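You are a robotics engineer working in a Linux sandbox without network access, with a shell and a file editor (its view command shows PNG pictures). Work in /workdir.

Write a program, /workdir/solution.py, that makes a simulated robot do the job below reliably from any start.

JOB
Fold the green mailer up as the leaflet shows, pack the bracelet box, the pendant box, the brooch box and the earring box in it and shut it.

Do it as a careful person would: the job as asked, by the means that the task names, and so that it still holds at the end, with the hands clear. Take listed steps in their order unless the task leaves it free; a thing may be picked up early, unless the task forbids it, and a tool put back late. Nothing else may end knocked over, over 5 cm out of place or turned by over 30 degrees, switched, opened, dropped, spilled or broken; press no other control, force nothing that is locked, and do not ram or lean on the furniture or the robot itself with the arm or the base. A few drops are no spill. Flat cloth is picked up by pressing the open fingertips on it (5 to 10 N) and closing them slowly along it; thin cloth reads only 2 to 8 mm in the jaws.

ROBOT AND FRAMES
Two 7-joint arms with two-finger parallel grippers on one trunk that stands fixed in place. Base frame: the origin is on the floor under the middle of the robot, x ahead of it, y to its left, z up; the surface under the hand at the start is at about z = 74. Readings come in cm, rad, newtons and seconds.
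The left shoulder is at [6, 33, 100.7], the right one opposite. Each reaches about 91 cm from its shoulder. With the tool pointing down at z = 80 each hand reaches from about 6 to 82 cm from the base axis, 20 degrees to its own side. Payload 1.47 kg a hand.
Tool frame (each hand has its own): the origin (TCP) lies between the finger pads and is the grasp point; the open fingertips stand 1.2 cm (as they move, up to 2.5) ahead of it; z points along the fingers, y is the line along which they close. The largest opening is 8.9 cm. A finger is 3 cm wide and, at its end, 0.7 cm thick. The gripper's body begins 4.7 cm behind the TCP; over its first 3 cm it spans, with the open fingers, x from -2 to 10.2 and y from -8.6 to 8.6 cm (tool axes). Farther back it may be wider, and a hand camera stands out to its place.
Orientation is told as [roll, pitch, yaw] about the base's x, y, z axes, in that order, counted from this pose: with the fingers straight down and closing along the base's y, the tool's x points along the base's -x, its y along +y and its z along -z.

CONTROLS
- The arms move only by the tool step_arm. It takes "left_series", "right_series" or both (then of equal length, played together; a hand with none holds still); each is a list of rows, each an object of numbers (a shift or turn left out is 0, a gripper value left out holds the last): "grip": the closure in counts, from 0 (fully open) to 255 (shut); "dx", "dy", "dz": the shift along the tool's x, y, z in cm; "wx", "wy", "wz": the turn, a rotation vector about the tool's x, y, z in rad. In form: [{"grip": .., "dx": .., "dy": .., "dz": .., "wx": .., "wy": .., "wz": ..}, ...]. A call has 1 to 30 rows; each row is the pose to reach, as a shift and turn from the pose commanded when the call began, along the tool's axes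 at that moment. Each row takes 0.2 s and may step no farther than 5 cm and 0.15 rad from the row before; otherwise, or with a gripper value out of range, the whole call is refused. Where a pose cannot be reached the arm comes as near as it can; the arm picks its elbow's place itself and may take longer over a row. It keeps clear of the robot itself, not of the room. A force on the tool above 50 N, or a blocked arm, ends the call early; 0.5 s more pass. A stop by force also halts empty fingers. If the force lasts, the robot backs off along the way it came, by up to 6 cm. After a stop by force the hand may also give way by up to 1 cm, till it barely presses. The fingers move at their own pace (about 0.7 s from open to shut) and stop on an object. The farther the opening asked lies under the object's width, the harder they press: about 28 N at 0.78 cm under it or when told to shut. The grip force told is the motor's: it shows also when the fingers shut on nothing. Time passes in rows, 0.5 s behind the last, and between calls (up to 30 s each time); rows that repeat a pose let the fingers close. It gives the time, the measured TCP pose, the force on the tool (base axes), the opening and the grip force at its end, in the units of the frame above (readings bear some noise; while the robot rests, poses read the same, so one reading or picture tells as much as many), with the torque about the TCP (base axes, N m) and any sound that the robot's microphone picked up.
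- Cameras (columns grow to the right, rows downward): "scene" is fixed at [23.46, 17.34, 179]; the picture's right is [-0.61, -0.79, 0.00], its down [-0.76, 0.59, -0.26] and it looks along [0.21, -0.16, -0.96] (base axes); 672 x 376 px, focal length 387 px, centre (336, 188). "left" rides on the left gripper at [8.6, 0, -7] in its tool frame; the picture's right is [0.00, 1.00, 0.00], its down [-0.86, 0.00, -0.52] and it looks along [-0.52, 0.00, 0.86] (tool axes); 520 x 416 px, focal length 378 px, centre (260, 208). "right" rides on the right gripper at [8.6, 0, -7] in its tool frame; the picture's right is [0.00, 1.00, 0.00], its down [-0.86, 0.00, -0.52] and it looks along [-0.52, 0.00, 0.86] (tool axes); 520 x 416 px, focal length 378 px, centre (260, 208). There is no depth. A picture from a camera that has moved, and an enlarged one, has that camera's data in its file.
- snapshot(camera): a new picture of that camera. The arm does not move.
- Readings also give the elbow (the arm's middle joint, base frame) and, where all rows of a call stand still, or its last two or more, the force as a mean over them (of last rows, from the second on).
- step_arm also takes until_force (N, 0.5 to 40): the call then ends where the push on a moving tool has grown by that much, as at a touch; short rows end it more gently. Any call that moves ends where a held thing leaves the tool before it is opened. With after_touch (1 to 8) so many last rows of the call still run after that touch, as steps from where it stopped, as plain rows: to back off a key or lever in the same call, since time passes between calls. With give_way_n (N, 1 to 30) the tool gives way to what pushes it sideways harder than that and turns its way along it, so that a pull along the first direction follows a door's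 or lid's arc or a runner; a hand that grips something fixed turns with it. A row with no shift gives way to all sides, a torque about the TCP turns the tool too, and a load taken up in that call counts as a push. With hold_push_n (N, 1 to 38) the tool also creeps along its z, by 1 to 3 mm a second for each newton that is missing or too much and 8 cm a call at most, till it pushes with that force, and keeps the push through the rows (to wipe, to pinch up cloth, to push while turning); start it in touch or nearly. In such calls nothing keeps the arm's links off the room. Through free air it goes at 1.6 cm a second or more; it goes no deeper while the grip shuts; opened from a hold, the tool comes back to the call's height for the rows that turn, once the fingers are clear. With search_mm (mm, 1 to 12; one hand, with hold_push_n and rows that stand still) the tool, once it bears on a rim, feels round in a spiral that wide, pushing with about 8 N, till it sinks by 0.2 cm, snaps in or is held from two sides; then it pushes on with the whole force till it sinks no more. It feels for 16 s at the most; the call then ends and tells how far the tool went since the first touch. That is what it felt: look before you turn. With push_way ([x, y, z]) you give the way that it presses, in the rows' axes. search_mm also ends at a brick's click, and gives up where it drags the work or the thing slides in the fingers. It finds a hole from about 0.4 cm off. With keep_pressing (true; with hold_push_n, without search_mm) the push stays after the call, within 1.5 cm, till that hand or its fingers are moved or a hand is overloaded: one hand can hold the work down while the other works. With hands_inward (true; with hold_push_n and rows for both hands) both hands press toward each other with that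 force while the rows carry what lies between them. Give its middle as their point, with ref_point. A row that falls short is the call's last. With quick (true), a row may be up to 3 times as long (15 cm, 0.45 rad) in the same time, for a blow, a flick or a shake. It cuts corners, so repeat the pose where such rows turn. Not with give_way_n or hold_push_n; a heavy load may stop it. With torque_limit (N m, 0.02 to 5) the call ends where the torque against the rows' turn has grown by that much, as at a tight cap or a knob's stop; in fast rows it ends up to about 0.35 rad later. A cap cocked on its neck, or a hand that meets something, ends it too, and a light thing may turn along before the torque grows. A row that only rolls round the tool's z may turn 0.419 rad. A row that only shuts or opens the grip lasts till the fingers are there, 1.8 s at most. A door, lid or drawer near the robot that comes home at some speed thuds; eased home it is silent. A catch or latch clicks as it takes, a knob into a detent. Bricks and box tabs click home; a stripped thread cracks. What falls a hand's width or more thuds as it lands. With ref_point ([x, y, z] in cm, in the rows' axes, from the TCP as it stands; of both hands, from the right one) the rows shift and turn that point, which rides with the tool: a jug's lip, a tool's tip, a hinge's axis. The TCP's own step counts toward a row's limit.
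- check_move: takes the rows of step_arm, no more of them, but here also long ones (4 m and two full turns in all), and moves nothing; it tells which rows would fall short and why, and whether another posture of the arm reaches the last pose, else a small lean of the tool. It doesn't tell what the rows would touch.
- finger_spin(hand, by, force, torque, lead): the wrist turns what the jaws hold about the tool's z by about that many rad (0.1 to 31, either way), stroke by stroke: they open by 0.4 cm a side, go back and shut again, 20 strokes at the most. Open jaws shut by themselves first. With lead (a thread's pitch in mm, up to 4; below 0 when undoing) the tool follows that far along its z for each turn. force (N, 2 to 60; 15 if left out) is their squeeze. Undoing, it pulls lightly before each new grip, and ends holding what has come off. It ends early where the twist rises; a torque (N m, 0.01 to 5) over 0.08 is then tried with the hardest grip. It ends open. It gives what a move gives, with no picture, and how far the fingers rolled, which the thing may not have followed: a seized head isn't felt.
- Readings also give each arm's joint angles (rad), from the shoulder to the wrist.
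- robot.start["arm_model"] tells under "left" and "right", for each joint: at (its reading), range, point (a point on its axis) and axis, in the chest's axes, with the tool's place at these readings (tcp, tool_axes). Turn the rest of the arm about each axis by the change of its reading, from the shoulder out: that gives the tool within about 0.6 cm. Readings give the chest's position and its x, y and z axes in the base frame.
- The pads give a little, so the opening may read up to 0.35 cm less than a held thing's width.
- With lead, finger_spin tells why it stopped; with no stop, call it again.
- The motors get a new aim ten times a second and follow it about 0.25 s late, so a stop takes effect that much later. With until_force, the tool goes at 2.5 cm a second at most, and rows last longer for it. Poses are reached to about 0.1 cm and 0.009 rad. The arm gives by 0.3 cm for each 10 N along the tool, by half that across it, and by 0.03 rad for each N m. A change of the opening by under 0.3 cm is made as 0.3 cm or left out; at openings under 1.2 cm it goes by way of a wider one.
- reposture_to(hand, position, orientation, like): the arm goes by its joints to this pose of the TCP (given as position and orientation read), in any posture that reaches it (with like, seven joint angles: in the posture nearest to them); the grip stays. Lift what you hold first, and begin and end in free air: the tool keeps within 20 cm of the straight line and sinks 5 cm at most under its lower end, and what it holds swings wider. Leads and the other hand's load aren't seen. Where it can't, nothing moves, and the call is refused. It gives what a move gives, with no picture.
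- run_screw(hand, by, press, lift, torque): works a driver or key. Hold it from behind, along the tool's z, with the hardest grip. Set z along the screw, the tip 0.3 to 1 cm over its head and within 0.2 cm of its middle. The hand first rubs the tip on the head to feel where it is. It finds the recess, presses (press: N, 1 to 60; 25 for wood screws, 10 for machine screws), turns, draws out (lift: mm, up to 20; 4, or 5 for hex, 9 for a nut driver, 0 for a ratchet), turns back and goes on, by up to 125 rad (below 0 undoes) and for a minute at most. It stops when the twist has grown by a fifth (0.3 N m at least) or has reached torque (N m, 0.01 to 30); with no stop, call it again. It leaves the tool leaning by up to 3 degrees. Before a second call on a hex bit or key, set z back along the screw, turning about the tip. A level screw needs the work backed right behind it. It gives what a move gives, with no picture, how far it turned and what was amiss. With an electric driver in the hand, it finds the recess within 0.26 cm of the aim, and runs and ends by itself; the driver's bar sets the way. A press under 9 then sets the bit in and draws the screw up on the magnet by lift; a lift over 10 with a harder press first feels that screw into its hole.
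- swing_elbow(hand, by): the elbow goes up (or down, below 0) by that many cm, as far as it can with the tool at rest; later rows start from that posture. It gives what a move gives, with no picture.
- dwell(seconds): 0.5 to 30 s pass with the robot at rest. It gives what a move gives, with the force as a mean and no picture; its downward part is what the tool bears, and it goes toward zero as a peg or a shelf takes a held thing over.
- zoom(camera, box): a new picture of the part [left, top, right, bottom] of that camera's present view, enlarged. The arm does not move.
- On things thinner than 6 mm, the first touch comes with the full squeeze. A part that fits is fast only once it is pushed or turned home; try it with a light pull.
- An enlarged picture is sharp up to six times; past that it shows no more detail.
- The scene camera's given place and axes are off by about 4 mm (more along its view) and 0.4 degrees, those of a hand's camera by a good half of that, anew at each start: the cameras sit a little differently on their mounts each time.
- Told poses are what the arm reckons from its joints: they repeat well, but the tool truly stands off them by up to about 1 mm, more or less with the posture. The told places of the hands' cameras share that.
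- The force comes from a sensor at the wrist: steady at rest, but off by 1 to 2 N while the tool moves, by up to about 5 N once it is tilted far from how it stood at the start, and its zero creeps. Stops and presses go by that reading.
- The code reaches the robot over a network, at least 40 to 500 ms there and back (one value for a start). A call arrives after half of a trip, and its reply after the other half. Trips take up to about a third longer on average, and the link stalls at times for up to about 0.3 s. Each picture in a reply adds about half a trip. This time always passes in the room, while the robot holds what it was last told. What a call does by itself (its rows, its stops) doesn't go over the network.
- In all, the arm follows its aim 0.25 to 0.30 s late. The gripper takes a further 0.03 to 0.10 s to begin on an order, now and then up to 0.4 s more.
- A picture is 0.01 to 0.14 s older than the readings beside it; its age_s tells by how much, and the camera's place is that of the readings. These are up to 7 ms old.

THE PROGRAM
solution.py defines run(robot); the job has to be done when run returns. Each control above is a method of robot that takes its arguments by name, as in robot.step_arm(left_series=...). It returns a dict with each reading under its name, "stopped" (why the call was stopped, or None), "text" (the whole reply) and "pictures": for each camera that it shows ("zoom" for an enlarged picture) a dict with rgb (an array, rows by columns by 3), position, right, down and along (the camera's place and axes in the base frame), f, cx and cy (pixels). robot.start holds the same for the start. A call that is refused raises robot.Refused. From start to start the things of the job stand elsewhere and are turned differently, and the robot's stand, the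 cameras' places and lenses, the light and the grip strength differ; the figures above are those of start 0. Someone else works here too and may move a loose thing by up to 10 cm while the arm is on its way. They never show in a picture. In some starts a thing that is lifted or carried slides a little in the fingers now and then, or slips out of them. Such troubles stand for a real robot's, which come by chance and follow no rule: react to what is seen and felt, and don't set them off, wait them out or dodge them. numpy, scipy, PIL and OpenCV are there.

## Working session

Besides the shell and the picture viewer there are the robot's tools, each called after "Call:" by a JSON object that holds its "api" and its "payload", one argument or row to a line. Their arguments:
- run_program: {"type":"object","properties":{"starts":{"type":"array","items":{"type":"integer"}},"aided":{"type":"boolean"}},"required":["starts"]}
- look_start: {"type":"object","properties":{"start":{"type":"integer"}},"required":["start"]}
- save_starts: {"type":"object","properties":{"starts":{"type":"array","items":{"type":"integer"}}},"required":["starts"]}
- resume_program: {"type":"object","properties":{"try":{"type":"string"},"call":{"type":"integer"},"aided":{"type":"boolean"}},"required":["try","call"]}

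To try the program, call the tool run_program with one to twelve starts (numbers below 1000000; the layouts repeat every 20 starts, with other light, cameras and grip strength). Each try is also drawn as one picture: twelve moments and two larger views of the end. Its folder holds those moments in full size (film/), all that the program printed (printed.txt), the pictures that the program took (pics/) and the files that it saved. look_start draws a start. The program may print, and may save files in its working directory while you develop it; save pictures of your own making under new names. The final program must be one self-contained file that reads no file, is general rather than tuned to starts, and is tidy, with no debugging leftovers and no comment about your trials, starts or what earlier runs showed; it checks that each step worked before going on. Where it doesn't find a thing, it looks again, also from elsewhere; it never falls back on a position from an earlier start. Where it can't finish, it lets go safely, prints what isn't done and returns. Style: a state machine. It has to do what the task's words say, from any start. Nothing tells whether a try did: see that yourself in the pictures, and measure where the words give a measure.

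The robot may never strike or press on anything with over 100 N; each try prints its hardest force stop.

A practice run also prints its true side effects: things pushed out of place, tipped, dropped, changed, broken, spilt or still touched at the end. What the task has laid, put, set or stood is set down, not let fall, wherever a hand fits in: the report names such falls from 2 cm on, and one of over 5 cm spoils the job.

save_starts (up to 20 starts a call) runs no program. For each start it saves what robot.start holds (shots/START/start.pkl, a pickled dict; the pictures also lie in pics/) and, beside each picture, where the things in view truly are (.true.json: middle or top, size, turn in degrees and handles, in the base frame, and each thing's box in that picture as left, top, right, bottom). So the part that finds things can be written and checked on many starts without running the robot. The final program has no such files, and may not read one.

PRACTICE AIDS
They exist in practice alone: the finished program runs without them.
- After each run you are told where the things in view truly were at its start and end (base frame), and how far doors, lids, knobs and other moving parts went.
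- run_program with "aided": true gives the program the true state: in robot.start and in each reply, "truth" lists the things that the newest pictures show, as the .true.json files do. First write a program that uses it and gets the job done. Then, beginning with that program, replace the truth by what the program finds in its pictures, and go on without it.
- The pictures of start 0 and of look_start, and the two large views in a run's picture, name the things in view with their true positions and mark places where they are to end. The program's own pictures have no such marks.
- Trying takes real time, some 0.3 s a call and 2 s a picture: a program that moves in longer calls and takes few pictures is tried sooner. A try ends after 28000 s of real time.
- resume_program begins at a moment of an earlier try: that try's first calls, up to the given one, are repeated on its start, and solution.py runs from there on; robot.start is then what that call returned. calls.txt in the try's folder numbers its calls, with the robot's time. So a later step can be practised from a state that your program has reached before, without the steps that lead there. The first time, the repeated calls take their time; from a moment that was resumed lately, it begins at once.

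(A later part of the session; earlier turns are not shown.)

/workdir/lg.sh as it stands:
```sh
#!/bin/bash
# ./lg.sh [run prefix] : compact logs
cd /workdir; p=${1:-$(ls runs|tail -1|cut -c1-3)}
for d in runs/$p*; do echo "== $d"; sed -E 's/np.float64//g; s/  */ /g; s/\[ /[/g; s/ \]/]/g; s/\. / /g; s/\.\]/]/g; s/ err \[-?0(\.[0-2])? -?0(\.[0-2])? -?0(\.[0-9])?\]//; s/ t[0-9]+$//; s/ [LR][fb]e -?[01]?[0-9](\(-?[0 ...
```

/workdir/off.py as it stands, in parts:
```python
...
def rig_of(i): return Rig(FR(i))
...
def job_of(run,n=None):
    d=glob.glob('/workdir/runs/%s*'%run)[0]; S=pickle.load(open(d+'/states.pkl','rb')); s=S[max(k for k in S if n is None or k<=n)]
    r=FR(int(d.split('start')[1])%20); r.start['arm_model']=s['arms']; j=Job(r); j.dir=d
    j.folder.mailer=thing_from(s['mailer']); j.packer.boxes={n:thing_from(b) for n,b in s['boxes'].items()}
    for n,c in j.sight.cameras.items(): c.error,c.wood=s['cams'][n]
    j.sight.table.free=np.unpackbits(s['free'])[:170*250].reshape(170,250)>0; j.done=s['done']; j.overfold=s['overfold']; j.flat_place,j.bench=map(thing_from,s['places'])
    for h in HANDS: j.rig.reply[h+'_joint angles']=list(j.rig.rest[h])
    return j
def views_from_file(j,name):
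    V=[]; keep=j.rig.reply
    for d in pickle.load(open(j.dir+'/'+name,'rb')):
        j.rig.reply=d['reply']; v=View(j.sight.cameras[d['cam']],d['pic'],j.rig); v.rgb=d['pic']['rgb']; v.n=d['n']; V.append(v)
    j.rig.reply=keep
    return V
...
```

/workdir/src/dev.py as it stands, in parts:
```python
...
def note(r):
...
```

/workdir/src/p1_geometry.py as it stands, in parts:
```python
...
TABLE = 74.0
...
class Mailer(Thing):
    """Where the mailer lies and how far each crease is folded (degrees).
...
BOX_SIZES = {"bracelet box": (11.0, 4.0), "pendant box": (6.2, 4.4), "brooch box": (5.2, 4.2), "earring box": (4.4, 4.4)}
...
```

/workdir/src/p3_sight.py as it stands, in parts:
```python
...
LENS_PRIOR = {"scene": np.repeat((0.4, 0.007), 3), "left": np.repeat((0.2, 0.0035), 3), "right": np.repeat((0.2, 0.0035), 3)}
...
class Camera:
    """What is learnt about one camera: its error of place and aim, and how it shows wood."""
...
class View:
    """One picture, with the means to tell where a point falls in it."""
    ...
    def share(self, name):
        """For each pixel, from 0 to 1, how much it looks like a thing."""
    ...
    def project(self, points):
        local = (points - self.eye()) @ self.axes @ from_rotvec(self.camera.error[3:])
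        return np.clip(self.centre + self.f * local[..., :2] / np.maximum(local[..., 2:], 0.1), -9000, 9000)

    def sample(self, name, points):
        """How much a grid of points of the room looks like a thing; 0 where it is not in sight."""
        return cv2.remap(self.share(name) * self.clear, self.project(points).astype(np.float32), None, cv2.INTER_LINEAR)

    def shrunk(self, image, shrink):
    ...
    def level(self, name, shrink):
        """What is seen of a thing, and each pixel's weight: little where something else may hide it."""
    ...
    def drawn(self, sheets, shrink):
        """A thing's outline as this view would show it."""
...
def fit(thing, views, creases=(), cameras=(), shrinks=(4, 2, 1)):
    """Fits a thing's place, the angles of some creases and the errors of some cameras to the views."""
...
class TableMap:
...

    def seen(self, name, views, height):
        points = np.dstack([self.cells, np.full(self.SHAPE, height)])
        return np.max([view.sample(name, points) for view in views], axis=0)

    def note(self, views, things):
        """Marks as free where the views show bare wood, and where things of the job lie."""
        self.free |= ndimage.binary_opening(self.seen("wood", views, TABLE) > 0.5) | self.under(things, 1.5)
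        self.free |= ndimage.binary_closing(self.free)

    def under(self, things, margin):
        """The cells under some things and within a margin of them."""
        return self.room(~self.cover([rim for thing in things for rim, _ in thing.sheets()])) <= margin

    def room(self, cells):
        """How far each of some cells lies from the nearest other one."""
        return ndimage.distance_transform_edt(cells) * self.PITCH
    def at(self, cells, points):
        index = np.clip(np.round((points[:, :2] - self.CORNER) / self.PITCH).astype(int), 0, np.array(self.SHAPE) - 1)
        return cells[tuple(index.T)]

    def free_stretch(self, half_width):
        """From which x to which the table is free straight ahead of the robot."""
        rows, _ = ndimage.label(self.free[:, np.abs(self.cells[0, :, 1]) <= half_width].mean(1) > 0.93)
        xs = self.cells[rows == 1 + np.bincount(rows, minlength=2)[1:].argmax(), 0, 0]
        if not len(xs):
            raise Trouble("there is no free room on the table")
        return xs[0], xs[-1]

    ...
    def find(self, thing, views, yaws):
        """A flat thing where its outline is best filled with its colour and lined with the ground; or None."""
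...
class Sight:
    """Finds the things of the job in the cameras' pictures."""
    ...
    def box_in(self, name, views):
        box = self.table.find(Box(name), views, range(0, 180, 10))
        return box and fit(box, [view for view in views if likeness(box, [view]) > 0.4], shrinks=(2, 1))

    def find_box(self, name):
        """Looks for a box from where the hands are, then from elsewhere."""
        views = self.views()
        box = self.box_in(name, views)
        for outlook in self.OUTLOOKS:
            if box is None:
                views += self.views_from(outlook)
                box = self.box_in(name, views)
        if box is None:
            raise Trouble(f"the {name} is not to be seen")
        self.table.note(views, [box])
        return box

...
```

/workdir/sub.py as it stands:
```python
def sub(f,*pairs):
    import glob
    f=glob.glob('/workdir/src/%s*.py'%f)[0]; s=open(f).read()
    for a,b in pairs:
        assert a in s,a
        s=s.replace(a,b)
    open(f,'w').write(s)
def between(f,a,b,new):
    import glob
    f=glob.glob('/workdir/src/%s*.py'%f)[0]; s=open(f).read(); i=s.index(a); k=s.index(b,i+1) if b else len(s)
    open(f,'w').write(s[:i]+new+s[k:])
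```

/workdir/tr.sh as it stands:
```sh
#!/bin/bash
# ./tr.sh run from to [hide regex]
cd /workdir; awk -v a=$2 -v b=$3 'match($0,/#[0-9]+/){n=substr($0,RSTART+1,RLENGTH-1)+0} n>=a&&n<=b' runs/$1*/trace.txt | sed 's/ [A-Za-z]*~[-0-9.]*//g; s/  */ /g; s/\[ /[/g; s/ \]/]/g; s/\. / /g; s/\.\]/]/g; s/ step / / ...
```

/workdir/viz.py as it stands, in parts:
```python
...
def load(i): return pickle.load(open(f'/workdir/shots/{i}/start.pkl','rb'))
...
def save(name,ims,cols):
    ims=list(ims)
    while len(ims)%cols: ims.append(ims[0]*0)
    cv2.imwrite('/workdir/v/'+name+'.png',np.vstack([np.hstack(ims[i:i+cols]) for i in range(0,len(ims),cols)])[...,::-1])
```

```bash
cd /workdir; sed -i 's/ s\/ \[LR\]\[fb\]e -?\[01\]?\[0-9\](\\(-?\[0-9\]+\\))?\/\/g;/ s\/ [LR][fb]e (-[0-9]+|[0-2]|6[89]|7[0-9])(\\(-?[0-9]+\\))?\/\/g;/' lg.sh; ./tr.sh 066_start0 70 83 'L[a-z]*|R[a-z]*' | grep -v MOVED | cut -c1-140;  ./tr.sh 066_start6 76 83 'L[a-z]*|R[a-z]*' | grep -v MOVED | cut -c1-140; ./tr.sh 066_start4 238 264 'R[a-z]*' | grep -v MOVED | cut -c1-170; ./tr.sh 066_start6 232 247 'R[a-z]*' | grep -v MOVED | cut -c1-170
```

```text
 #70 r 6 [0.74 -3.49 13.1] F [-4.7 -0 0] w0.31 | [3.73 -0.15 5.5] 1 fr=3.5 ba=66.8
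 #71 r 1 [0.73 -3.49 13.09] F [-4.9 -0 -0.1] w0.31 | [3.73 -0.15 5.5] 1 fr=3.6 ba=66.8
 #72 r 7 [-0.9 -3.57 12.12] F [4.5 3.1 -7.1] w0.31 | [3.01 -0.17 5] 2 fr=11.6 ba=56.8
 #73 l 3 [7.78 -1.12 0.87] F [1.1 0.3 1] w0.00 | [2.51 -0.16 5.3] 1 fr=10.0 ba=57.5 li=1.7
 #74 l 8 [7.78 -0.22 26.15] F [0.1 -0.1 0.1] w8.89 | [2.71 -0.27 5.3] 1 fr=10.6 ba=56.5
 #75 repo l 0 [-11.41 25.98 27.73] F [-0.3 0.1 0.3] w8.89 | [2.71 -0.27 5.3] 1 fr=10.7 ba=56.3
 #76 r 9 [-6.43 -3.61 2.99] F [-0.4 0.2 1.9] w0.29 | [0.13 -0.26 0.4] 1 fr=66.6 ba=29.7
 #77 r 16 [-2.5 -7.88 3.1] F [-0 -0.5 1.6] w0.29 | [0.94 -1.4 0.4] 36 fr=66.4 ba=29.0
 #78 r 2 [-7.05 -3.63 2.8] F [-0.5 -0.1 0.9] w0.29 | [-0.1 -0.3 0.4] 0 fr=55.3 ba=29.0
 #79 r 5 [-6.37 -3.61 3.11] F [-0.2 -0.1 0.1] w6.47 | [0.9 -0.3 2.5] 1 fr=35.2 ba=28.2
 #80 r 5 [-9.44 -3.61 6.82] F [0 -0.2 -0.2] w6.47 | [0.5 -0.2 2.5] 0 fr=34.9 ba=27.8
 #81 r 6 [-9.81 -3.55 26] F [-0.1 -0.1 -0.2] w8.89 | [0.6 -0.2 2.8] 0 fr=34.8 ba=27.9
 #82 repo r 0 [6.04 -29.06 27.77] F [0 0 0.3] w8.89 | [0.6 -0.2 2.8] 0
BREAK_IN #82 t166
 seen [35.9 -0.1 -0.3] L0.93 err [-0.7 0.1 -0.3] ba -0 fr 61
 truth
 marks 0.1 0.1 0.8 0.2
 #76 l 9 [-6.37 3.42 3.3] F [-0.8 -0.3 1.7] w0.27 | [0.11 0.27 0.6] 1 fr=64.7 ba=29.9
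 #77 l 16 [-8.78 0.85 2.92] F [0.9 0.5 1.2] w0.27 | [-2.21 -2.11 0.4] 2 fr=67.2 ba=29.8
 #78 l 2 [-7.07 3.46 2.62] F [0 -0.3 0.3] w0.27 | [-0.2 0.3 0.4] 0 fr=55.8 ba=29.7
 #79 l 5 [-6.35 3.49 3.02] F [-0.1 -0.8 -0.4] w6.45 | [0.1 0.3 0.1] 0 fr=35.6 ba=29.5
 #80 l 5 [-9.45 3.5 6.71] F [-0.2 -0.6 -0.3] w6.45 | [0.1 0.3 0.1] 0 fr=35.6 ba=29.5
 #81 l 6 [-9.8 3.58 25.94] F [-0.2 -0.3 -0.5] w8.88 | [0.1 0.3 0.1] 0 fr=35.6 ba=29.5
 #82 repo l 0 [4.99 29.04 27.79] F [-0.3 -0.6 -0.4] w8.88 | [0.1 0.3 0.1] 0 ba=29.4
BREAK_IN #82 t172
 seen [37.1 0.4 0.1] L0.98 err [-0 0.1 0.1] ba 30(29) fr 35
 truth ba=29.4
 #240 r 8 [0.31 -9.39 1.7] F [-1 -0.1 3.9] w0.31 | [0.29 0.25 0.1] -1 fr=78.2 ba=77.6 Lfe=77.1
 #241 r 1 [0.31 -9.39 1.7] F [-1.1 -0 3.6] w0.31 | [0.29 0.25 0.2] -1 fr=78.2 ba=77.6 Lfe=77.1
 #242 r 8 [0.28 -21.19 1.71] F [-0.7 1.6 3.2] w0.31 | [0.22 -11.55 0.1] -1 fr=78.3 ba=77.7 Lfe=77.1
 marks 0.1
 #243 repo l 0 [0.02 17.28 25.93] F [-0.4 1 0] w8.85 | [0.2 0.2 0.2] -1 fr=78.4 ba=77.7
 #244 l 9 [0.02 19.34 3.3] F [-0.9 0.5 0.3] w8.85 | [0.1 0.2 0.1] -1 fr=78.5 ba=77.9 Lfe=77.1 Lbe=72.5
 #245 l 4 [0.05 19.24 2.32] F [-0.5 0.6 0.1] w8.85 | [0.1 0.1 1.9] -1 Lfe=77.1 Lbe=72.5
 #245 r 4 [0.19 -9.51 3.48] F [-0.7 -0.1 -0.7] w0.31 | [0.1 0.1 1.9] -1 Lfe=77.1 Lbe=72.5
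 #246 l 3 [-0.03 17.36 2.3] F [-0.3 2.6 -0.2] w8.89 | [0.1 -0.1 1.8] 0 Lfe=77.1 Lbe=72.5
 #247 r 4 [0.19 -9.51 1.71] F [-2.1 -1.6 2.9] w0.31 | [0.1 -0.1 0.2] 0 fr=78.5 ba=77.9 Lfe=77.1 Lbe=72.5 Lo=4.9 Lt=2.6 Li=2.2
 #248 l 20 [-0.54 5.98 9.2] F [-0.8 2.3 -0.1] w8.89 | [0.1 -0.1 0.2] 0 fr=78.5 ba=77.9 Lfe=88.6 Lbe=88.6 Lo=86.7 Lt=3.1 Li=2.1
 #249 r 20 [0.21 -9.48 0.45] F [-5.3 -3.7 17.8] w0.31 hold_=20 | [0.1 -0.1 0.1] 0 fr=92.3 ba=91.1 Lfe=89.4 Lbe=89.4 Lo=86.9 Lt=3.0 Li=2.1
 #250 l 21 [-0.22 7.85 5.47] F [0.4 0.4 1.7] w4.25 | [0.1 -0.2 0.1] 0 fr=91.1 ba=91.1 Lfe=89.4 Lbe=89.4 Lo=87.6 Lt=79.9 Li=22.2
 STOP #250 stopped in row 21 (left hand): the held thing left the tool; the commanded pose is now the
 #251 l 7 [-0.27 8.37 1.1] F [-0.7 -2.3 4.1] w2.73 | [0.1 -0.2 0.1] 0 fr=91.1 ba=91.1 Lfe=89.5 Lbe=89.5 Lo=89.0 Lt=97.7 Li=62.7
 #252 l 4 [-0.29 9.38 1.1] F [0 -1.9 1.8] w0.94 | [0.2 -0.1 0.1] 0 fr=91.1 ba=91.1 Lfe=89.6 Lbe=89.6 Lo=90.0 Lt=69.6 Li=110.4
 #253 l 1 [-0.29 9.39 1.1] F [-0.8 -2.3 1.1] w0.94 | [0.2 -0.1 0.1] 0 fr=91.7 ba=91.1 Lfe=89.6 Lbe=89.6 Lo=90.0 Lt=69.7 Li=110.4
 #254 l 1 [-0.36 9.36 1.12] F [-0.8 -0.3 -0.9] w2.77 | [0.1 -0.1 0.1] 0 fr=91.7 ba=91.1 Lfe=89.5 Lbe=89.5 Lo=89.4 Lt=69.3 Li=100.3
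 #255 l 7 [-0.28 9.5 7.06] F [-0.4 0.9 -0.4] w0.00 | [0.2 -0.1 0.1] 0 fr=91.7 ba=91.1 Lfe=87.8 Lbe=87.5 Lo=49.8 Lt=51.9 Li=60.8
 #256 l 8 [-0.3 9.46 6.31] F [-4 8.8 19.7] w0.00 hold_=21 | [0.2 -0.1 0.1] 0 fr=91.7 ba=91.1 Lfe=89.1 Lbe=89.8 Lo=48.2 Lt=55.6 Li=65.5
 #257 l 3 [-0.44 9.84 7.42] F [-0.7 0.2 -0.1] w0.00 | [0.2 -0.1 0.1] 0 fr=91.7 ba=91.1 Lfe=87.8 Lbe=87.4 Lo=48.1 Lt=51.4 Li=60.2
 #258 l 6 [-0.67 9.75 25.84] F [-0.3 0.5 -0.3] w8.89 | [0.2 -0.1 0.1] 0 fr=91.7 ba=91.3
 #259 repo l 0 [-2.04 41 27.76] F [-0.6 0.4 -0.3] w8.89 | [0.2 -0.1 0.1] 0 fr=91.7 ba=91.3 Lfe=87.9
 #260 r 1 [0.37 -9.27 0.12] F [-0.3 0.2 11.3] w3.31 | [0.1 -0.2 0.1] 0 fr=85.5 ba=88.7 Lbe=85.2
 #261 r 4 [0.17 -9.5 7.61] F [-0.9 0.3 -0.1] w3.08 | [0 -0.2 0.1] 0 fr=83.3 ba=85.6
 #262 r 6 [-0 -9.48 25.78] F [-0.8 0.2 -0.1] w8.89 | [0 -0.2 0.1] 0 fr=83.1 ba=85.6
 #263 repo r 0 [-2.05 -17.03 27.76] F [-1 0.1 0] w8.89 | [0 -0.2 0.1] 0 fr=83.3 ba=85.6
LEFT_WALL #263 t559
 seen [44 -12.2 -0.2] L0.94 err [0 -0 -0.2] ba 86(86) fr 84(83) Lo 49 Lt 56 Li 69 Ro 25(30)
 truth fr=83.3 ba=85.6
 marks 1.2
 #232 l 3 [0.08 17.25 2.32] F [-0.2 1.5 -0.2] w8.88 | [0.1 -0.3 1.9] -1 Lfe=76.4 Lbe=72.8
 #233 r 4 [0.28 -9.49 1.57] F [0.8 -2.3 0.7] w0.32 | [0.2 -0.2 0.2] -1 fr=79.0 ba=79.0 Lfe=76.4 Lbe=72.8 Lo=5.1 Lt=3.0 Li=2.5
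 #234 l 20 [-0.53 5.93 9.32] F [0.2 0.2 0] w8.88 | [-0.1 -0.1 0.2] 1 fr=79.0 ba=79.6 Lfe=88.8 Lbe=88.8 Lo=87.3 Lt=4.1 Li=3.0
 #235 r 20 [0.33 -9.44 0.48] F [-4.6 -2.7 18] w0.32 hold_=20 | [-0.1 -0.1 0.1] 1 fr=91.1 ba=91.1 Lfe=89.4 Lbe=89.4 Lo=87.5 Lt=3.6 Li=2.8
 #236 l 21 [-0.21 7.65 5.51] F [-0.2 0.2 2.4] w4.24 | [0 -0.2 0.1] 1 fr=91.1 ba=91.1 Lfe=90.0 Lbe=90.0 Lo=90.4 Lt=85.5 Li=11.2
 #237 l 7 [-0.27 8.23 2.3] F [0.8 0.2 3] w3.15 | [0 -0.2 0.1] 1 fr=91.1 ba=91.1 Lfe=90.0 Lbe=90.0 Lo=90.4 Lt=99.3 Li=50.5
 STOP #237 stopped in row 5 (left hand): the held thing left the tool; the commanded pose is now the 
 #238 l 2 [-0.22 8.38 1.4] F [0.8 -1.7 8.8] w2.75 | [0 -0.2 0.1] 1 fr=91.1 ba=91.1 Lfe=89.9 Lbe=89.9 Lo=90.4 Lt=99.0 Li=59.3
 #239 l 4 [-0.24 9.39 1.39] F [-0.8 0.9 8.5] w0.97 | [0 -0.1 0.1] 1 fr=91.1 ba=91.1 Lfe=89.6 Lbe=89.6 Lo=90.0 Lt=70.7 Li=109.4
 #240 l 1 [-0.24 9.39 1.39] F [0 0.2 8.1] w0.97 | [0 -0.1 0.1] 1 fr=91.1 ba=91.1 Lfe=89.6 Lbe=89.6 Lo=90.0 Lt=70.9 Li=109.2
 #241 l 1 [-0.23 9.38 1.36] F [0 -0.7 0.1] w2.73 | [0 -0.1 0.1] 1 fr=91.1 ba=91.1 Lfe=89.5 Lbe=89.5 Lo=89.8 Lt=73.6 Li=105.4
 #242 l 7 [-0.43 9.55 6.78] F [-0.1 -0.9 -0.2] w0.00 | [0 -0.1 0.1] 1 fr=91.1 ba=91.1 Lfe=89.5 Lbe=89.5 Lo=89.7 Lt=74.5 Li=104.5
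 #243 l 8 [-0.3 9.47 6.33] F [-3.4 6.3 21] w0.00 hold_=21 | [0 -0.1 0.1] 1 fr=91.1 ba=91.1 Lfe=90.1 Lbe=90.1 Lo=90.5 Lt=85.1 Li=94.1
 #243 heard: click, click
 #244 l 3 [-0.52 9.84 7.32] F [0.4 -0.8 -0.2] w0.00 | [0 -0.1 0.1] 1 fr=91.1 ba=91.1 Lfe=89.5 Lbe=89.5 Lo=89.6 Lt=85.2 Li=94.1
 #245 l 6 [-0.6 9.88 25.8] F [-0.1 -1.3 0.2] w8.84 | [0 -0.1 0.1] 1 fr=91.3 ba=91.2
 #246 repo l 0 [-1.97 41.04 27.81] F [0.5 -1.3 0.3] w8.84 | [0 -0.1 0.1] 1 fr=91.3 ba=91.2 Li=94.1
 #247 r 1 [0.53 -9.26 0.2] F [-0.4 0.2 9.9] w3.19 | [0 -0.2 0.1] 1 fr=91.2 ba=91.1 Li=94.1
```

```bash
cd /workdir; for r in 063 066_start6 066_start9; do for n in $(grep -o '#[0-9]* heard: click' runs/$r*/log.txt | tr -dc '0-9\n'); do ./tr.sh $r $((n-5)) $n 'fr|ba|[LR][fb]e' | grep -v 'MOVED\|STOP\|heard' | sed 's/|[^]]*\] -*[0-9]*//' | cut -c1-120; echo; done; done
```

```text
 #256 l 7 [-0.24 8.39 1.37] F [-0.2 -2.1 5.7] w2.88  Lo=90.3 Lt=98.7 Li=59.8 Ro=28.1
 #257 l 4 [-0.26 9.4 1.41] F [-0.3 -0.4 5.8] w0.96  Lo=90.0 Lt=71.1 Li=109.1 Ro=28.1
 #258 l 1 [-0.26 9.4 1.4] F [-0.4 -1.3 6] w0.96  Lo=90.0 Lt=71.3 Li=108.8 Ro=28.1
 #259 l 1 [-0.29 9.42 1.43] F [0 0.8 -0.7] w2.72  Lo=89.7 Lt=75.1 Li=104.0 Ro=28.1
 #260 l 7 [-0.3 9.6 6.82] F [0.1 0.7 -0.4] w0.00  Lo=89.7 Lt=75.8 Li=103.3 Ro=28.1
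 #261 l 8 [-0.29 9.45 6.49] F [-2.7 6.1 17] w0.00 hold_=18  Lo=90.5 Lt=84.0 Li=95.3 Ro=28.0

 #288 r 7 [-0.34 -8.49 1.22] F [-1 3.5 5.2] w2.82  Lo=90.1 Lt=84.4 Li=96.1 Ro=90.1 Rt=98.5 Ri=60.3
 #289 r 4 [-0.29 -9.55 1.25] F [-2.2 0.2 6.3] w0.93  Lo=90.0 Lt=84.4 Li=96.0 Ro=90.0 Rt=70.7 Ri=109.4
 #290 r 1 [-0.29 -9.55 1.25] F [-1.7 0.3 5.4] w0.93  Lo=90.0 Lt=84.4 Li=96.0 Ro=90.0 Rt=70.9 Ri=109.2
 #291 r 1 [-0.31 -9.55 1.22] F [-1.3 0.1 0] w2.72  Lo=90.0 Lt=84.4 Li=96.0 Ro=89.7 Rt=75.9 Ri=103.2
 #292 r 7 [-0.36 -9.65 7.09] F [-1 0.2 0.1] w0.00  Lo=90.0 Lt=84.4 Li=96.0 Ro=89.7 Rt=76.9 Ri=102.3
 #293 r 8 [-0.32 -9.47 6.36] F [-6.6 -4 17.8] w0.00 hold_=18  Lo=90.0 Lt=84.4 Li=96.0 Ro=90.4 Rt=88.5 Ri=91.7

 #238 l 2 [-0.22 8.38 1.4] F [0.8 -1.7 8.8] w2.75  Lo=90.4 Lt=99.0 Li=59.3 Ro=28.1
 #239 l 4 [-0.24 9.39 1.39] F [-0.8 0.9 8.5] w0.97  Lo=90.0 Lt=70.7 Li=109.4 Ro=28.1
 #240 l 1 [-0.24 9.39 1.39] F [0 0.2 8.1] w0.97  Lo=90.0 Lt=70.9 Li=109.2 Ro=28.1
 #241 l 1 [-0.23 9.38 1.36] F [0 -0.7 0.1] w2.73  Lo=89.8 Lt=73.6 Li=105.4 Ro=28.1
 #242 l 7 [-0.43 9.55 6.78] F [-0.1 -0.9 -0.2] w0.00  Lo=89.7 Lt=74.5 Li=104.5 Ro=28.1
 #243 l 8 [-0.3 9.47 6.33] F [-3.4 6.3 21] w0.00 hold_=21  Lo=90.5 Lt=85.1 Li=94.1 Ro=27.9

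 #267 r 7 [-0.29 -8.59 1.22] F [0.4 1 0.9] w3.00  Lo=90.1 Lt=85.6 Li=94.9 Ro=88.8 Rt=88.9 Ri=70.8
 #268 r 5 [-0.22 -9.45 1.17] F [-0.1 -0.2 4.6] w0.97  Lo=90.0 Lt=85.6 Li=94.9 Ro=90.0 Rt=70.8 Ri=109.3
 #269 r 1 [-0.22 -9.45 1.17] F [-0.1 -0.1 4] w0.97  Lo=90.0 Lt=85.6 Li=94.9 Ro=90.0 Rt=70.9 Ri=109.2
 #270 r 1 [-0.26 -9.47 1.19] F [0.1 0.3 0] w2.75  Lo=90.0 Lt=85.6 Li=94.9 Ro=89.7 Rt=75.6 Ri=103.5
 #271 r 7 [-0.31 -9.47 7.02] F [-0.2 0.3 0.1] w0.00  Lo=90.0 Lt=85.6 Li=94.9 Ro=89.7 Rt=76.6 Ri=102.5
 #272 r 8 [-0.27 -9.29 6.34] F [-7.7 -4.1 23.2] w0.00 hold_=21  Lo=90.0 Lt=85.6 Li=94.9 Ro=90.5 Rt=91.3 Ri=89.1

 #208 l 4 [-0.3 8.41 1.16] F [0.5 -2.8 3.4] w2.83  Lo=89.0 Lt=98.1 Li=62.2 Ro=29.4
 #209 l 4 [-0.36 9.43 1.23] F [-0.4 0.1 4.6] w1.09  Lo=89.9 Lt=69.2 Li=109.6 Ro=29.4
 #210 l 1 [-0.36 9.49 1.21] F [0.6 -1.4 4.4] w0.95  Lo=90.0 Lt=69.9 Li=110.2 Ro=29.4
 #211 l 1 [-0.38 9.5 1.23] F [0.3 0 -0.2] w2.72  Lo=90.0 Lt=70.2 Li=108.7 Ro=29.4
 #212 l 7 [-0.34 9.54 7.1] F [0.4 0.1 -0.4] w0.00  Lo=89.9 Lt=71.0 Li=108.0 Ro=29.4
 #213 l 8 [-0.35 9.31 6.28] F [-3.3 5.7 21.3] w0.00 hold_=21  Lo=90.5 Lt=86.2 Li=94.1 Ro=29.4

 #237 r 7 [-0.28 -8.53 1.19] F [0.1 -0.2 5.1] w2.83  Lo=90.3 Lt=85.9 Li=94.5 Ro=90.3 Rt=98.7 Ri=59.7
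 #238 r 4 [-0.27 -9.57 1.27] F [0 -3.1 5.4] w0.92  Lo=90.1 Lt=85.9 Li=94.5 Ro=90.0 Rt=71.6 Ri=108.5
 #239 r 1 [-0.27 -9.57 1.27] F [0.1 -2.9 5.5] w0.92  Lo=90.1 Lt=85.9 Li=94.5 Ro=90.0 Rt=71.7 Ri=108.4
 #240 r 1 [-0.36 -9.46 1.08] F [0.2 0.2 0] w2.63  Lo=90.1 Lt=85.9 Li=94.5 Ro=89.7 Rt=76.3 Ri=102.8
 #241 r 7 [-0.38 -9.5 7.13] F [0.1 0.1 0] w0.00  Lo=90.1 Lt=85.9 Li=94.5 Ro=89.7 Rt=77.1 Ri=102.0
 #242 r 8 [-0.28 -9.39 6.25] F [-6.5 -5.1 20.6] w0.00 hold_=21  Lo=90.0 Lt=85.9 Li=94.5 Ro=90.5 Rt=92.7 Ri=87.7
```

```bash
cd /workdir; ./tr.sh 066_start9 252 292 '[A-Za-z]*' | grep -v 'truth' | sed 's/|.*//' | cut -c1-120; cat > t17.py <<'E'
exec(open('/workdir/off.py').read())
j=job_of('066_start9',252); V=views_from_file(j,'pics_258.pkl')
fr=cv2.resize((j.sight.table.free*255).astype(np.uint8)[::-1,::-1],None,fx=2.08,fy=2.08,interpolation=cv2.INTER_NEAREST); im=np.zeros((416,520,3),np.uint8); im[:fr.shape[0],:520]=fr[:,:520,None]
ims=[cv2.resize(v.rgb,(520,416)) for v in V[-2:]]
V=views_from_file(j,'pics_271.pkl')
save('a',ims+[V[-1].rgb,im],2)
E
python3 t17.py
```

```text
PACK #252 t562
 seen [44.2 -0.2 -0.1] L0.91 err [0.1 -0.1 -0.1] li 0(-1)
 marks 0.0
 #253 repo r 0 [8.28 -35.07 25.88] F [0.3 0.6 0.4] w8.88 
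 #254 r 6 [8.29 -35.05 14.05] F [0.1 0.3 0.1] w8.88 
 #255 r 2 [8.22 -35.06 9.09] F [0.4 0 -0.2] w8.88 
 box pendant box 1 [55.6 -33.9 109.2] err [0.1 0.1 0.2]
 #257 r 4 [10.31 -34.22 3.88] F [0.1 0.1 1.3] w8.51 
 #258 r 5 [10.78 -34.14 3.63] F [0.2 -0.1 0.1] w8.48 
 !! Trouble('a finger has met something beside the pendant box') #258
 #259 r 5 [8.24 -34.91 10.1] F [0.1 0.2 0] w8.48 
 #260 r 5 [8.23 -34.98 25.93] F [0.2 0.2 0] w8.88 
 #261 repo r 0 [-2.09 -28.85 27.81] F [0.2 0.2 0] w8.88 
PACK #261 t587
 seen [44.2 -0.2 -0.1] L0.91 err [0.1 -0.1 -0.1] li 0(-1)
 in False
 box pendant box 3 [55.6 -34.1 109.2] err [0.1 -0.1 0.2]
 marks 0.0
 #265 repo r 0 [8.29 -34.95 25.92] F [-0 0.1 0.1] w8.88 
 #266 r 6 [8.32 -35.05 14.08] F [0.2 0.2 0.2] w8.88 
 #267 r 2 [8.27 -35.12 8.99] F [0.2 0.1 -0.3] w8.88 
 box pendant box 1 [55.5 -33.9 109] err [0 0.1 0]
 #269 r 4 [10.28 -34.26 3.89] F [0.2 -0.1 2.9] w8.57 
 #270 r 5 [11.23 -33.85 1.88] F [-0.1 1.1 8.5] w8.60 
 #271 r 1 [11.59 -33.8 0.61] F [0.6 -0.2 5.4] w2.63 
 MOVED #271 pendant box [55.5, -34.0, 74.8] [56.6, -36.3, 75.0]
 !! Trouble('the pendant box is not properly in the fingers') #271
 #272 r 2 [11.58 -33.77 0.62] F [0.2 0 1.9] w2.63 
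 #273 r 1 [11.55 -33.87 0.75] F [0 -0.2 3.9] w3.56 
 #274 r 5 [9.02 -34.71 7.08] F [0.2 0.2 0] w3.25 
 #275 r 6 [8.62 -34.75 25.88] F [0.1 0.2 -0.1] w8.88 
 #276 repo r 0 [-2.16 -28.84 27.85] F [0.3 0.1 0.1] w8.88 
PACK #276 t620
 seen [44.2 -0.2 -0.1] L0.91 err [0.1 -0.1 -0.1] li 0(-1)
 in False
 box pendant box 3 [56.7 -36.9 108.9] err [0 -0.1 0.9]
 marks -0.5
 put pendant box False [57 -37] [12.62 -36.59 0.8] 18
 marks 1.2
 #280 repo r 0 [12.65 -36.75 25.81] F [0.1 -0.1 -0.2] w8.88 
 #281 r 6 [12.64 -36.69 14.39] F [0.3 0.3 0.1] w8.88 
 #282 r 2 [12.66 -36.7 9.36] F [-0.1 0.6 0.2] w8.88 
 box pendant box 1 [56.6 -37 107.6] err [-0.1 -0.2 -0.4]
 #284 r 4 [12.56 -36.65 3.73] F [0.5 0.2 0.2] w8.48 
 #285 r 5 [12.56 -36.65 1.2] F [0.1 0.1 0] w8.48 
 #286 r 1 [12.56 -36.64 0.53] F [0.3 0.3 0.3] w6.08 
 #287 r 15 [-2.09 -23.8 2.32] F [0.5 0.1 0] w6.08 
 MOVED #287 pendant box [56.7, -36.8, 74.9] [42.0, -24.0, 76.6]
 #288 r 5 [-2.05 -23.78 0.54] F [0.2 0.3 -0.1] w6.08 
 MOVED #288 pendant box [42.0, -24.0, 76.6] [42.1, -23.9, 74.9]
 #289 r 1 [-2.05 -23.78 0.68] F [0.3 0.4 0] w6.69 
 #290 r 3 [-2.09 -23.76 6.75] F [0.2 0.2 -0.2] w6.69 
 #291 r 6 [-2.09 -23.72 25.71] F [0.3 0.2 0.1] w8.88 
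 #292 repo r 0 [-2.14 -28.84 27.85] F [0.4 0.3 0.1] w8.88 
 put pendant box None [57 -37] [-2.01 -23.72 0.8] 18
PACK #292 t646
 seen [44.2 -0.2 -0] L0.92 err [0.1 -0.1 -0] li 0(-1)
 in False
 box pendant box 3 [42.1 -24 107.8] err [-0 -0.1 -0.2]
 marks 0.6
```

View /workdir/v/a.png

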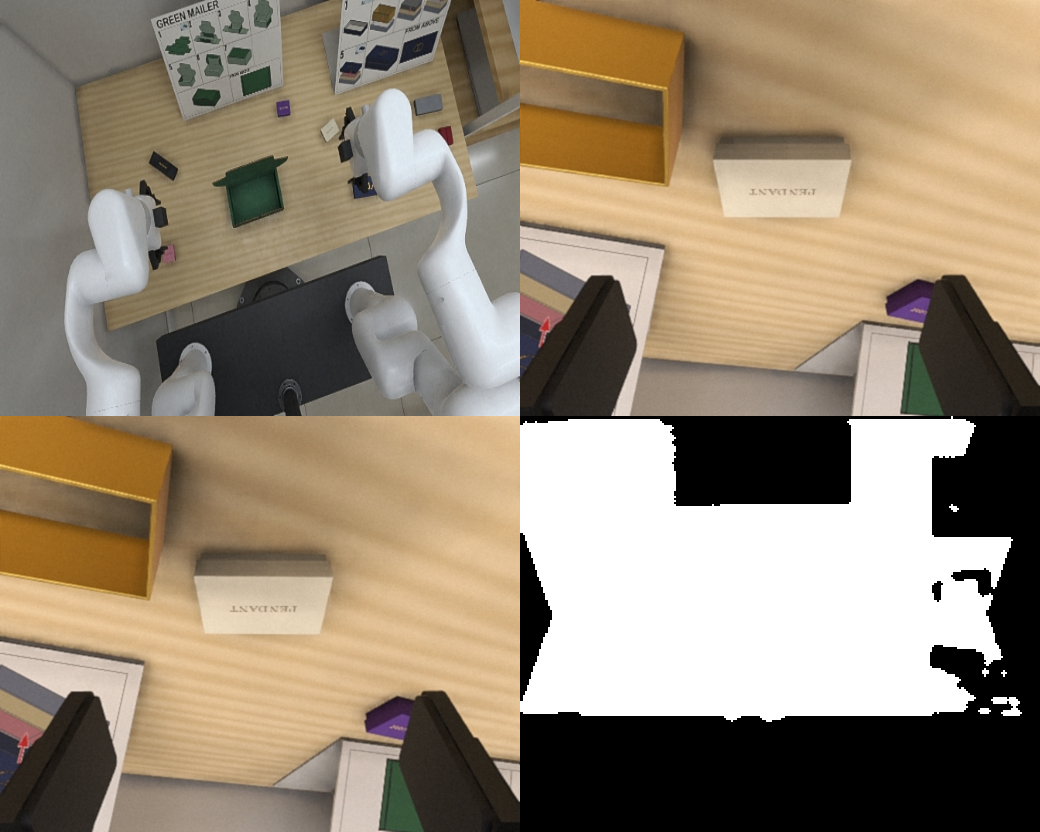

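```bash
cd /workdir; ls data; cat t9.py; python3 - <<'E'
import json
for i in range(20):
    T={}
    for c in ['scene','left','right']:
        for t in json.load(open(f'/workdir/shots/{i}/pics/000_{c}.true.json'))['things']: T[t['name']]=t
    print(i,*['%s(%.0f,%.0f,%.0f)'%(n[:4] if 'box' in n[4:] and n[:4]!='gold' else n[:10].replace(' ',''),*t['centre'][:2],t.get('yaw',0)+(90 if 'mailer' in n else 0)) for n,t in T.items() if 'mailer ' not in n and 'centre' in t])
E
```

```text
s0.pkl
s10.pkl
s15.pkl
s21.pkl
s37.pkl
s4.pkl
exec(open('/workdir/off.py').read())
import time,sys
ims=[]
def views_of(D,C,rig,tags):
    V=[]
    for d in D['shots']:
        if d['tag'] in tags: rig.reply=d['reply']; V.append(View(C[d['cam']],d['pic'],rig))
    return V
for s in (0,4,10,15,21,37):
    D=pickle.load(open(f'data/s{s}.pkl','rb')); t0=time.time(); rig=rig_of(s%20)
    C={n:Camera(n) for n in LENS_PRIOR}
    V=views_of(D,C,rig,('rest','survey'))
    tm=TableMap(); m=tm.find(Mailer(0,0,0),V,range(-180,180,6)); mk=tm.mark; t=D['truth']['green mailer']; tr=vec(*t['centre'][:2],wrap(t['yaw']+90))
    e=lambda m: vec(*m.origin[:2],m.yaw)-tr
    m1=fit(m,V,shrinks=(4,2)); t1=time.time(); m2=fit(m1,V,cameras=list(C.values()),shrinks=(2,1)); t2=time.time()
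    print(s,'%.2f'%mk,e(m),e(m1),e(m2),'%.1fs %.1fs'%(t1-t0,t2-t1),'%.2f'%likeness(m2,V))
    print('    ',*[np.r_[c.error[:3],np.degrees(c.error[3:])] for c in C.values()])
    for n in BOX_SIZES:
        t=D['truth'][n]; eb=lambda b: vec(*(b.origin[:2]-t['centre'][:2]),wrap(b.yaw-t['yaw'],90))
        b=tm.find(Box(n),V,range(0,180,10))
        if b is None: print('    ',n,'none'); continue
        b1=fit(b,V,shrinks=(2,1)); W=views_of(D,C,rig,(n,))
        print('    ',n[:4],'%.2f'%tm.mark,eb(b1),eb(fit(b1,W)) if W else '', '%.2f %.2f'%(likeness(b1,V),likeness(b1,W)))
    tm.note(V)
    if s in(4,37):
      for v in V[0:3]:
        r=v.misfit('mailer',m2.sheets(),1).reshape(v.clear.shape); ims.append(cv2.resize(np.dstack([np.clip(128+r*127,0,255)]*2+[np.clip(128+r*127,0,255)*(.5+.5*v.trust)]).astype('u1'),(520,416)))
save('a',[cv2.resize(i,None,fx=.8,fy=.8,interpolation=cv2.INTER_AREA) for i in ims],3)
0 greenmail(36,2,-36) brac(36,39,-138) pend(59,-26,133) broo(30,-32,-165) earr(60,18,-160)
1 greenmail(36,10,-38) brac(41,40,122) pend(37,-15,-74) broo(60,-20,-24) earr(58,35,77)
2 greenmail(34,-12,22) brac(67,15,159) pend(45,-45,163) broo(65,-23,-111) earr(56,18,-19)
3 greenmail(35,-8,2) brac(57,23,169) pend(27,-39,5) broo(46,-32,108) earr(29,17,-61) goldboxn(48,-60,-84)
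4 greenmail(31,-8,-8) brac(55,18,-92) pend(40,-32,-60) broo(50,-43,-119) earr(42,22,85)
5 greenmail(42,-2,12) brac(50,31,-60) pend(57,-24,57) broo(47,-36,129) earr(63,21,-123)
6 greenmail(39,2,-2) brac(52,25,-113) pend(39,-37,85) broo(58,-30,-21) earr(29,33,171)
7 greenmail(38,-15,13) brac(50,10,168) pend(61,-28,-170) broo(55,-43,172) earr(56,22,-45)
8 greenmail(45,8,-11) brac(62,28,-75) pend(68,-14,-26) broo(48,-23,135) earr(71,30,-90) goldboxn(63,-35,-84) ring(46,-34,-97)
9 greenmail(39,-6,34) brac(60,30,-131) pend(56,-34,-71) broo(66,-18,83) earr(38,36,-93)
10 greenmail(36,3,-36) brac(26,23,114) pend(59,-34,-117) broo(36,-30,-42) earr(46,31,71)
11 greenmail(42,9,2) brac(62,32,14) pend(61,-9,-130) broo(44,-20,22) earr(48,37,158)
12 greenmail(46,-8,-7) brac(59,23,36) pend(71,-25,175) broo(54,-40,24) earr(43,24,81)
13 greenmail(43,-3,5) brac(56,30,41) pend(77,-26,49) broo(51,-38,-171) earr(34,29,-2)
14 greenmail(35,-9,11) brac(49,16,-173) pend(54,-32,49) broo(69,-27,-177) earr(45,28,-87)
15 greenmail(57,4,-26) brac(61,37,-160) pend(52,-30,123) broo(74,-27,83) earr(47,27,114)
16 greenmail(41,-4,-21) brac(52,27,28) pend(58,-38,-83) broo(51,-30,-102) earr(60,8,173)
17 greenmail(43,-6,-27) brac(64,19,83) pend(55,-41,-35) broo(60,-33,23) earr(46,30,-133)
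18 greenmail(41,3,0) brac(55,20,167) pend(34,-36,-130) broo(65,-30,153) earr(63,28,-103)
19 greenmail(40,4,7) brac(60,33,-104) pend(56,-32,105) broo(32,-23,-102) earr(51,29,45)
```

```bash
cd /workdir; cat > ed.py <<'E'
exec(open('sub.py').read())
between('p3','    def note(self, views, things):','    def under(','''    def note(self, views, things):
        """Marks as free where a view shows bare wood or a thing of the job, unless most views show something else."""
        sheets, points = [sheet for thing in things for sheet in thing.sheets()], self.level(TABLE + 1.2)
        other, seen = np.zeros(self.SHAPE), np.zeros(self.SHAPE)
        for view in views:
            sure = view.clear * (cv2.dilate(view.drawn(sheets, 1), np.ones((5, 5))) < 0.05)
            other, seen = other + view.at(sure * (1 - view.share("wood")), points), seen + view.at(sure, points)
        bare = ndimage.binary_opening(self.seen("wood", views, TABLE) > 0.5) | self.under(things, 1.5)
        self.free = ndimage.binary_closing(bare) & ~(other > 0.55 * np.maximum(seen, 1))

''')
sub('p3',('''    def seen(self, name, views, height):
        points = np.dstack([self.cells, np.full(self.SHAPE, height)])
        return np.max([view.sample(name, points) for view in views], axis=0)
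''','''    def level(self, height):
        return np.dstack([self.cells, np.full(self.SHAPE, height)])

    def seen(self, name, views, height):
        return np.max([view.sample(name, self.level(height)) for view in views], axis=0)
'''),('''    def sample(self, name, points):
        """How much a grid of points of the room looks like a thing; 0 where it is not in sight."""
        return cv2.remap(self.share(name) * self.clear, self.project(points).astype(np.float32), None, cv2.INTER_LINEAR)
''','''    def at(self, image, points):
        """The values of an image at a grid of points of the room; 0 outside of it."""
        return cv2.remap(image, self.project(points).astype(np.float32), None, cv2.INTER_LINEAR)

    def sample(self, name, points):
        """How much a grid of points looks like a thing; 0 where it is not in sight."""
        return self.at(self.share(name) * self.clear, points)
'''),('''        self.table.note(views, [box])
''',''))
E
python3 ed.py; cat > t18.py <<'E'
exec(open('/workdir/off.py').read())
ims=[]
for s in (0,4,10,15,21,37):
    D=pickle.load(open(f'data/s{s}.pkl','rb')); rig=rig_of(s%20); C={n:Camera(n) for n in LENS_PRIOR}; V=[]
    for d in D['shots']:
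        if d['tag'] in ('rest','survey'): rig.reply=d['reply']; V.append(View(C[d['cam']],d['pic'],rig)); V[-1].rgb=d['pic']['rgb']
    S=Sight(rig); tm=S.table; m=fit(tm.find(Mailer(0,0,0),V,range(-180,180,6)),V,shrinks=(4,2)); B=[S.box_in(n,V) for n in BOX_SIZES]
    tm.note(V,[m,*filter(None,B)]); print(s,len(V),tm.free_stretch(14))
    im=np.dstack([tm.free*200]*3).astype('u1'); im[tm.under([m,*filter(None,B)],0)]//=np.array([2,1,2],'u1')
    ims.append(cv2.resize(im[::-1,::-1][20:],None,fx=2,fy=2,interpolation=cv2.INTER_NEAREST))
save('a',ims,3)
E
python3 t18.py
```

```text
0 7 (np.float64(19.5), np.float64(66.0))
4 7 (np.float64(19.5), np.float64(64.0))
10 7 (np.float64(19.5), np.float64(62.0))
15 7 (np.float64(38.5), np.float64(83.0))
21 7 (np.float64(24.0), np.float64(68.5))
37 7 (np.float64(29.5), np.float64(75.5))
```

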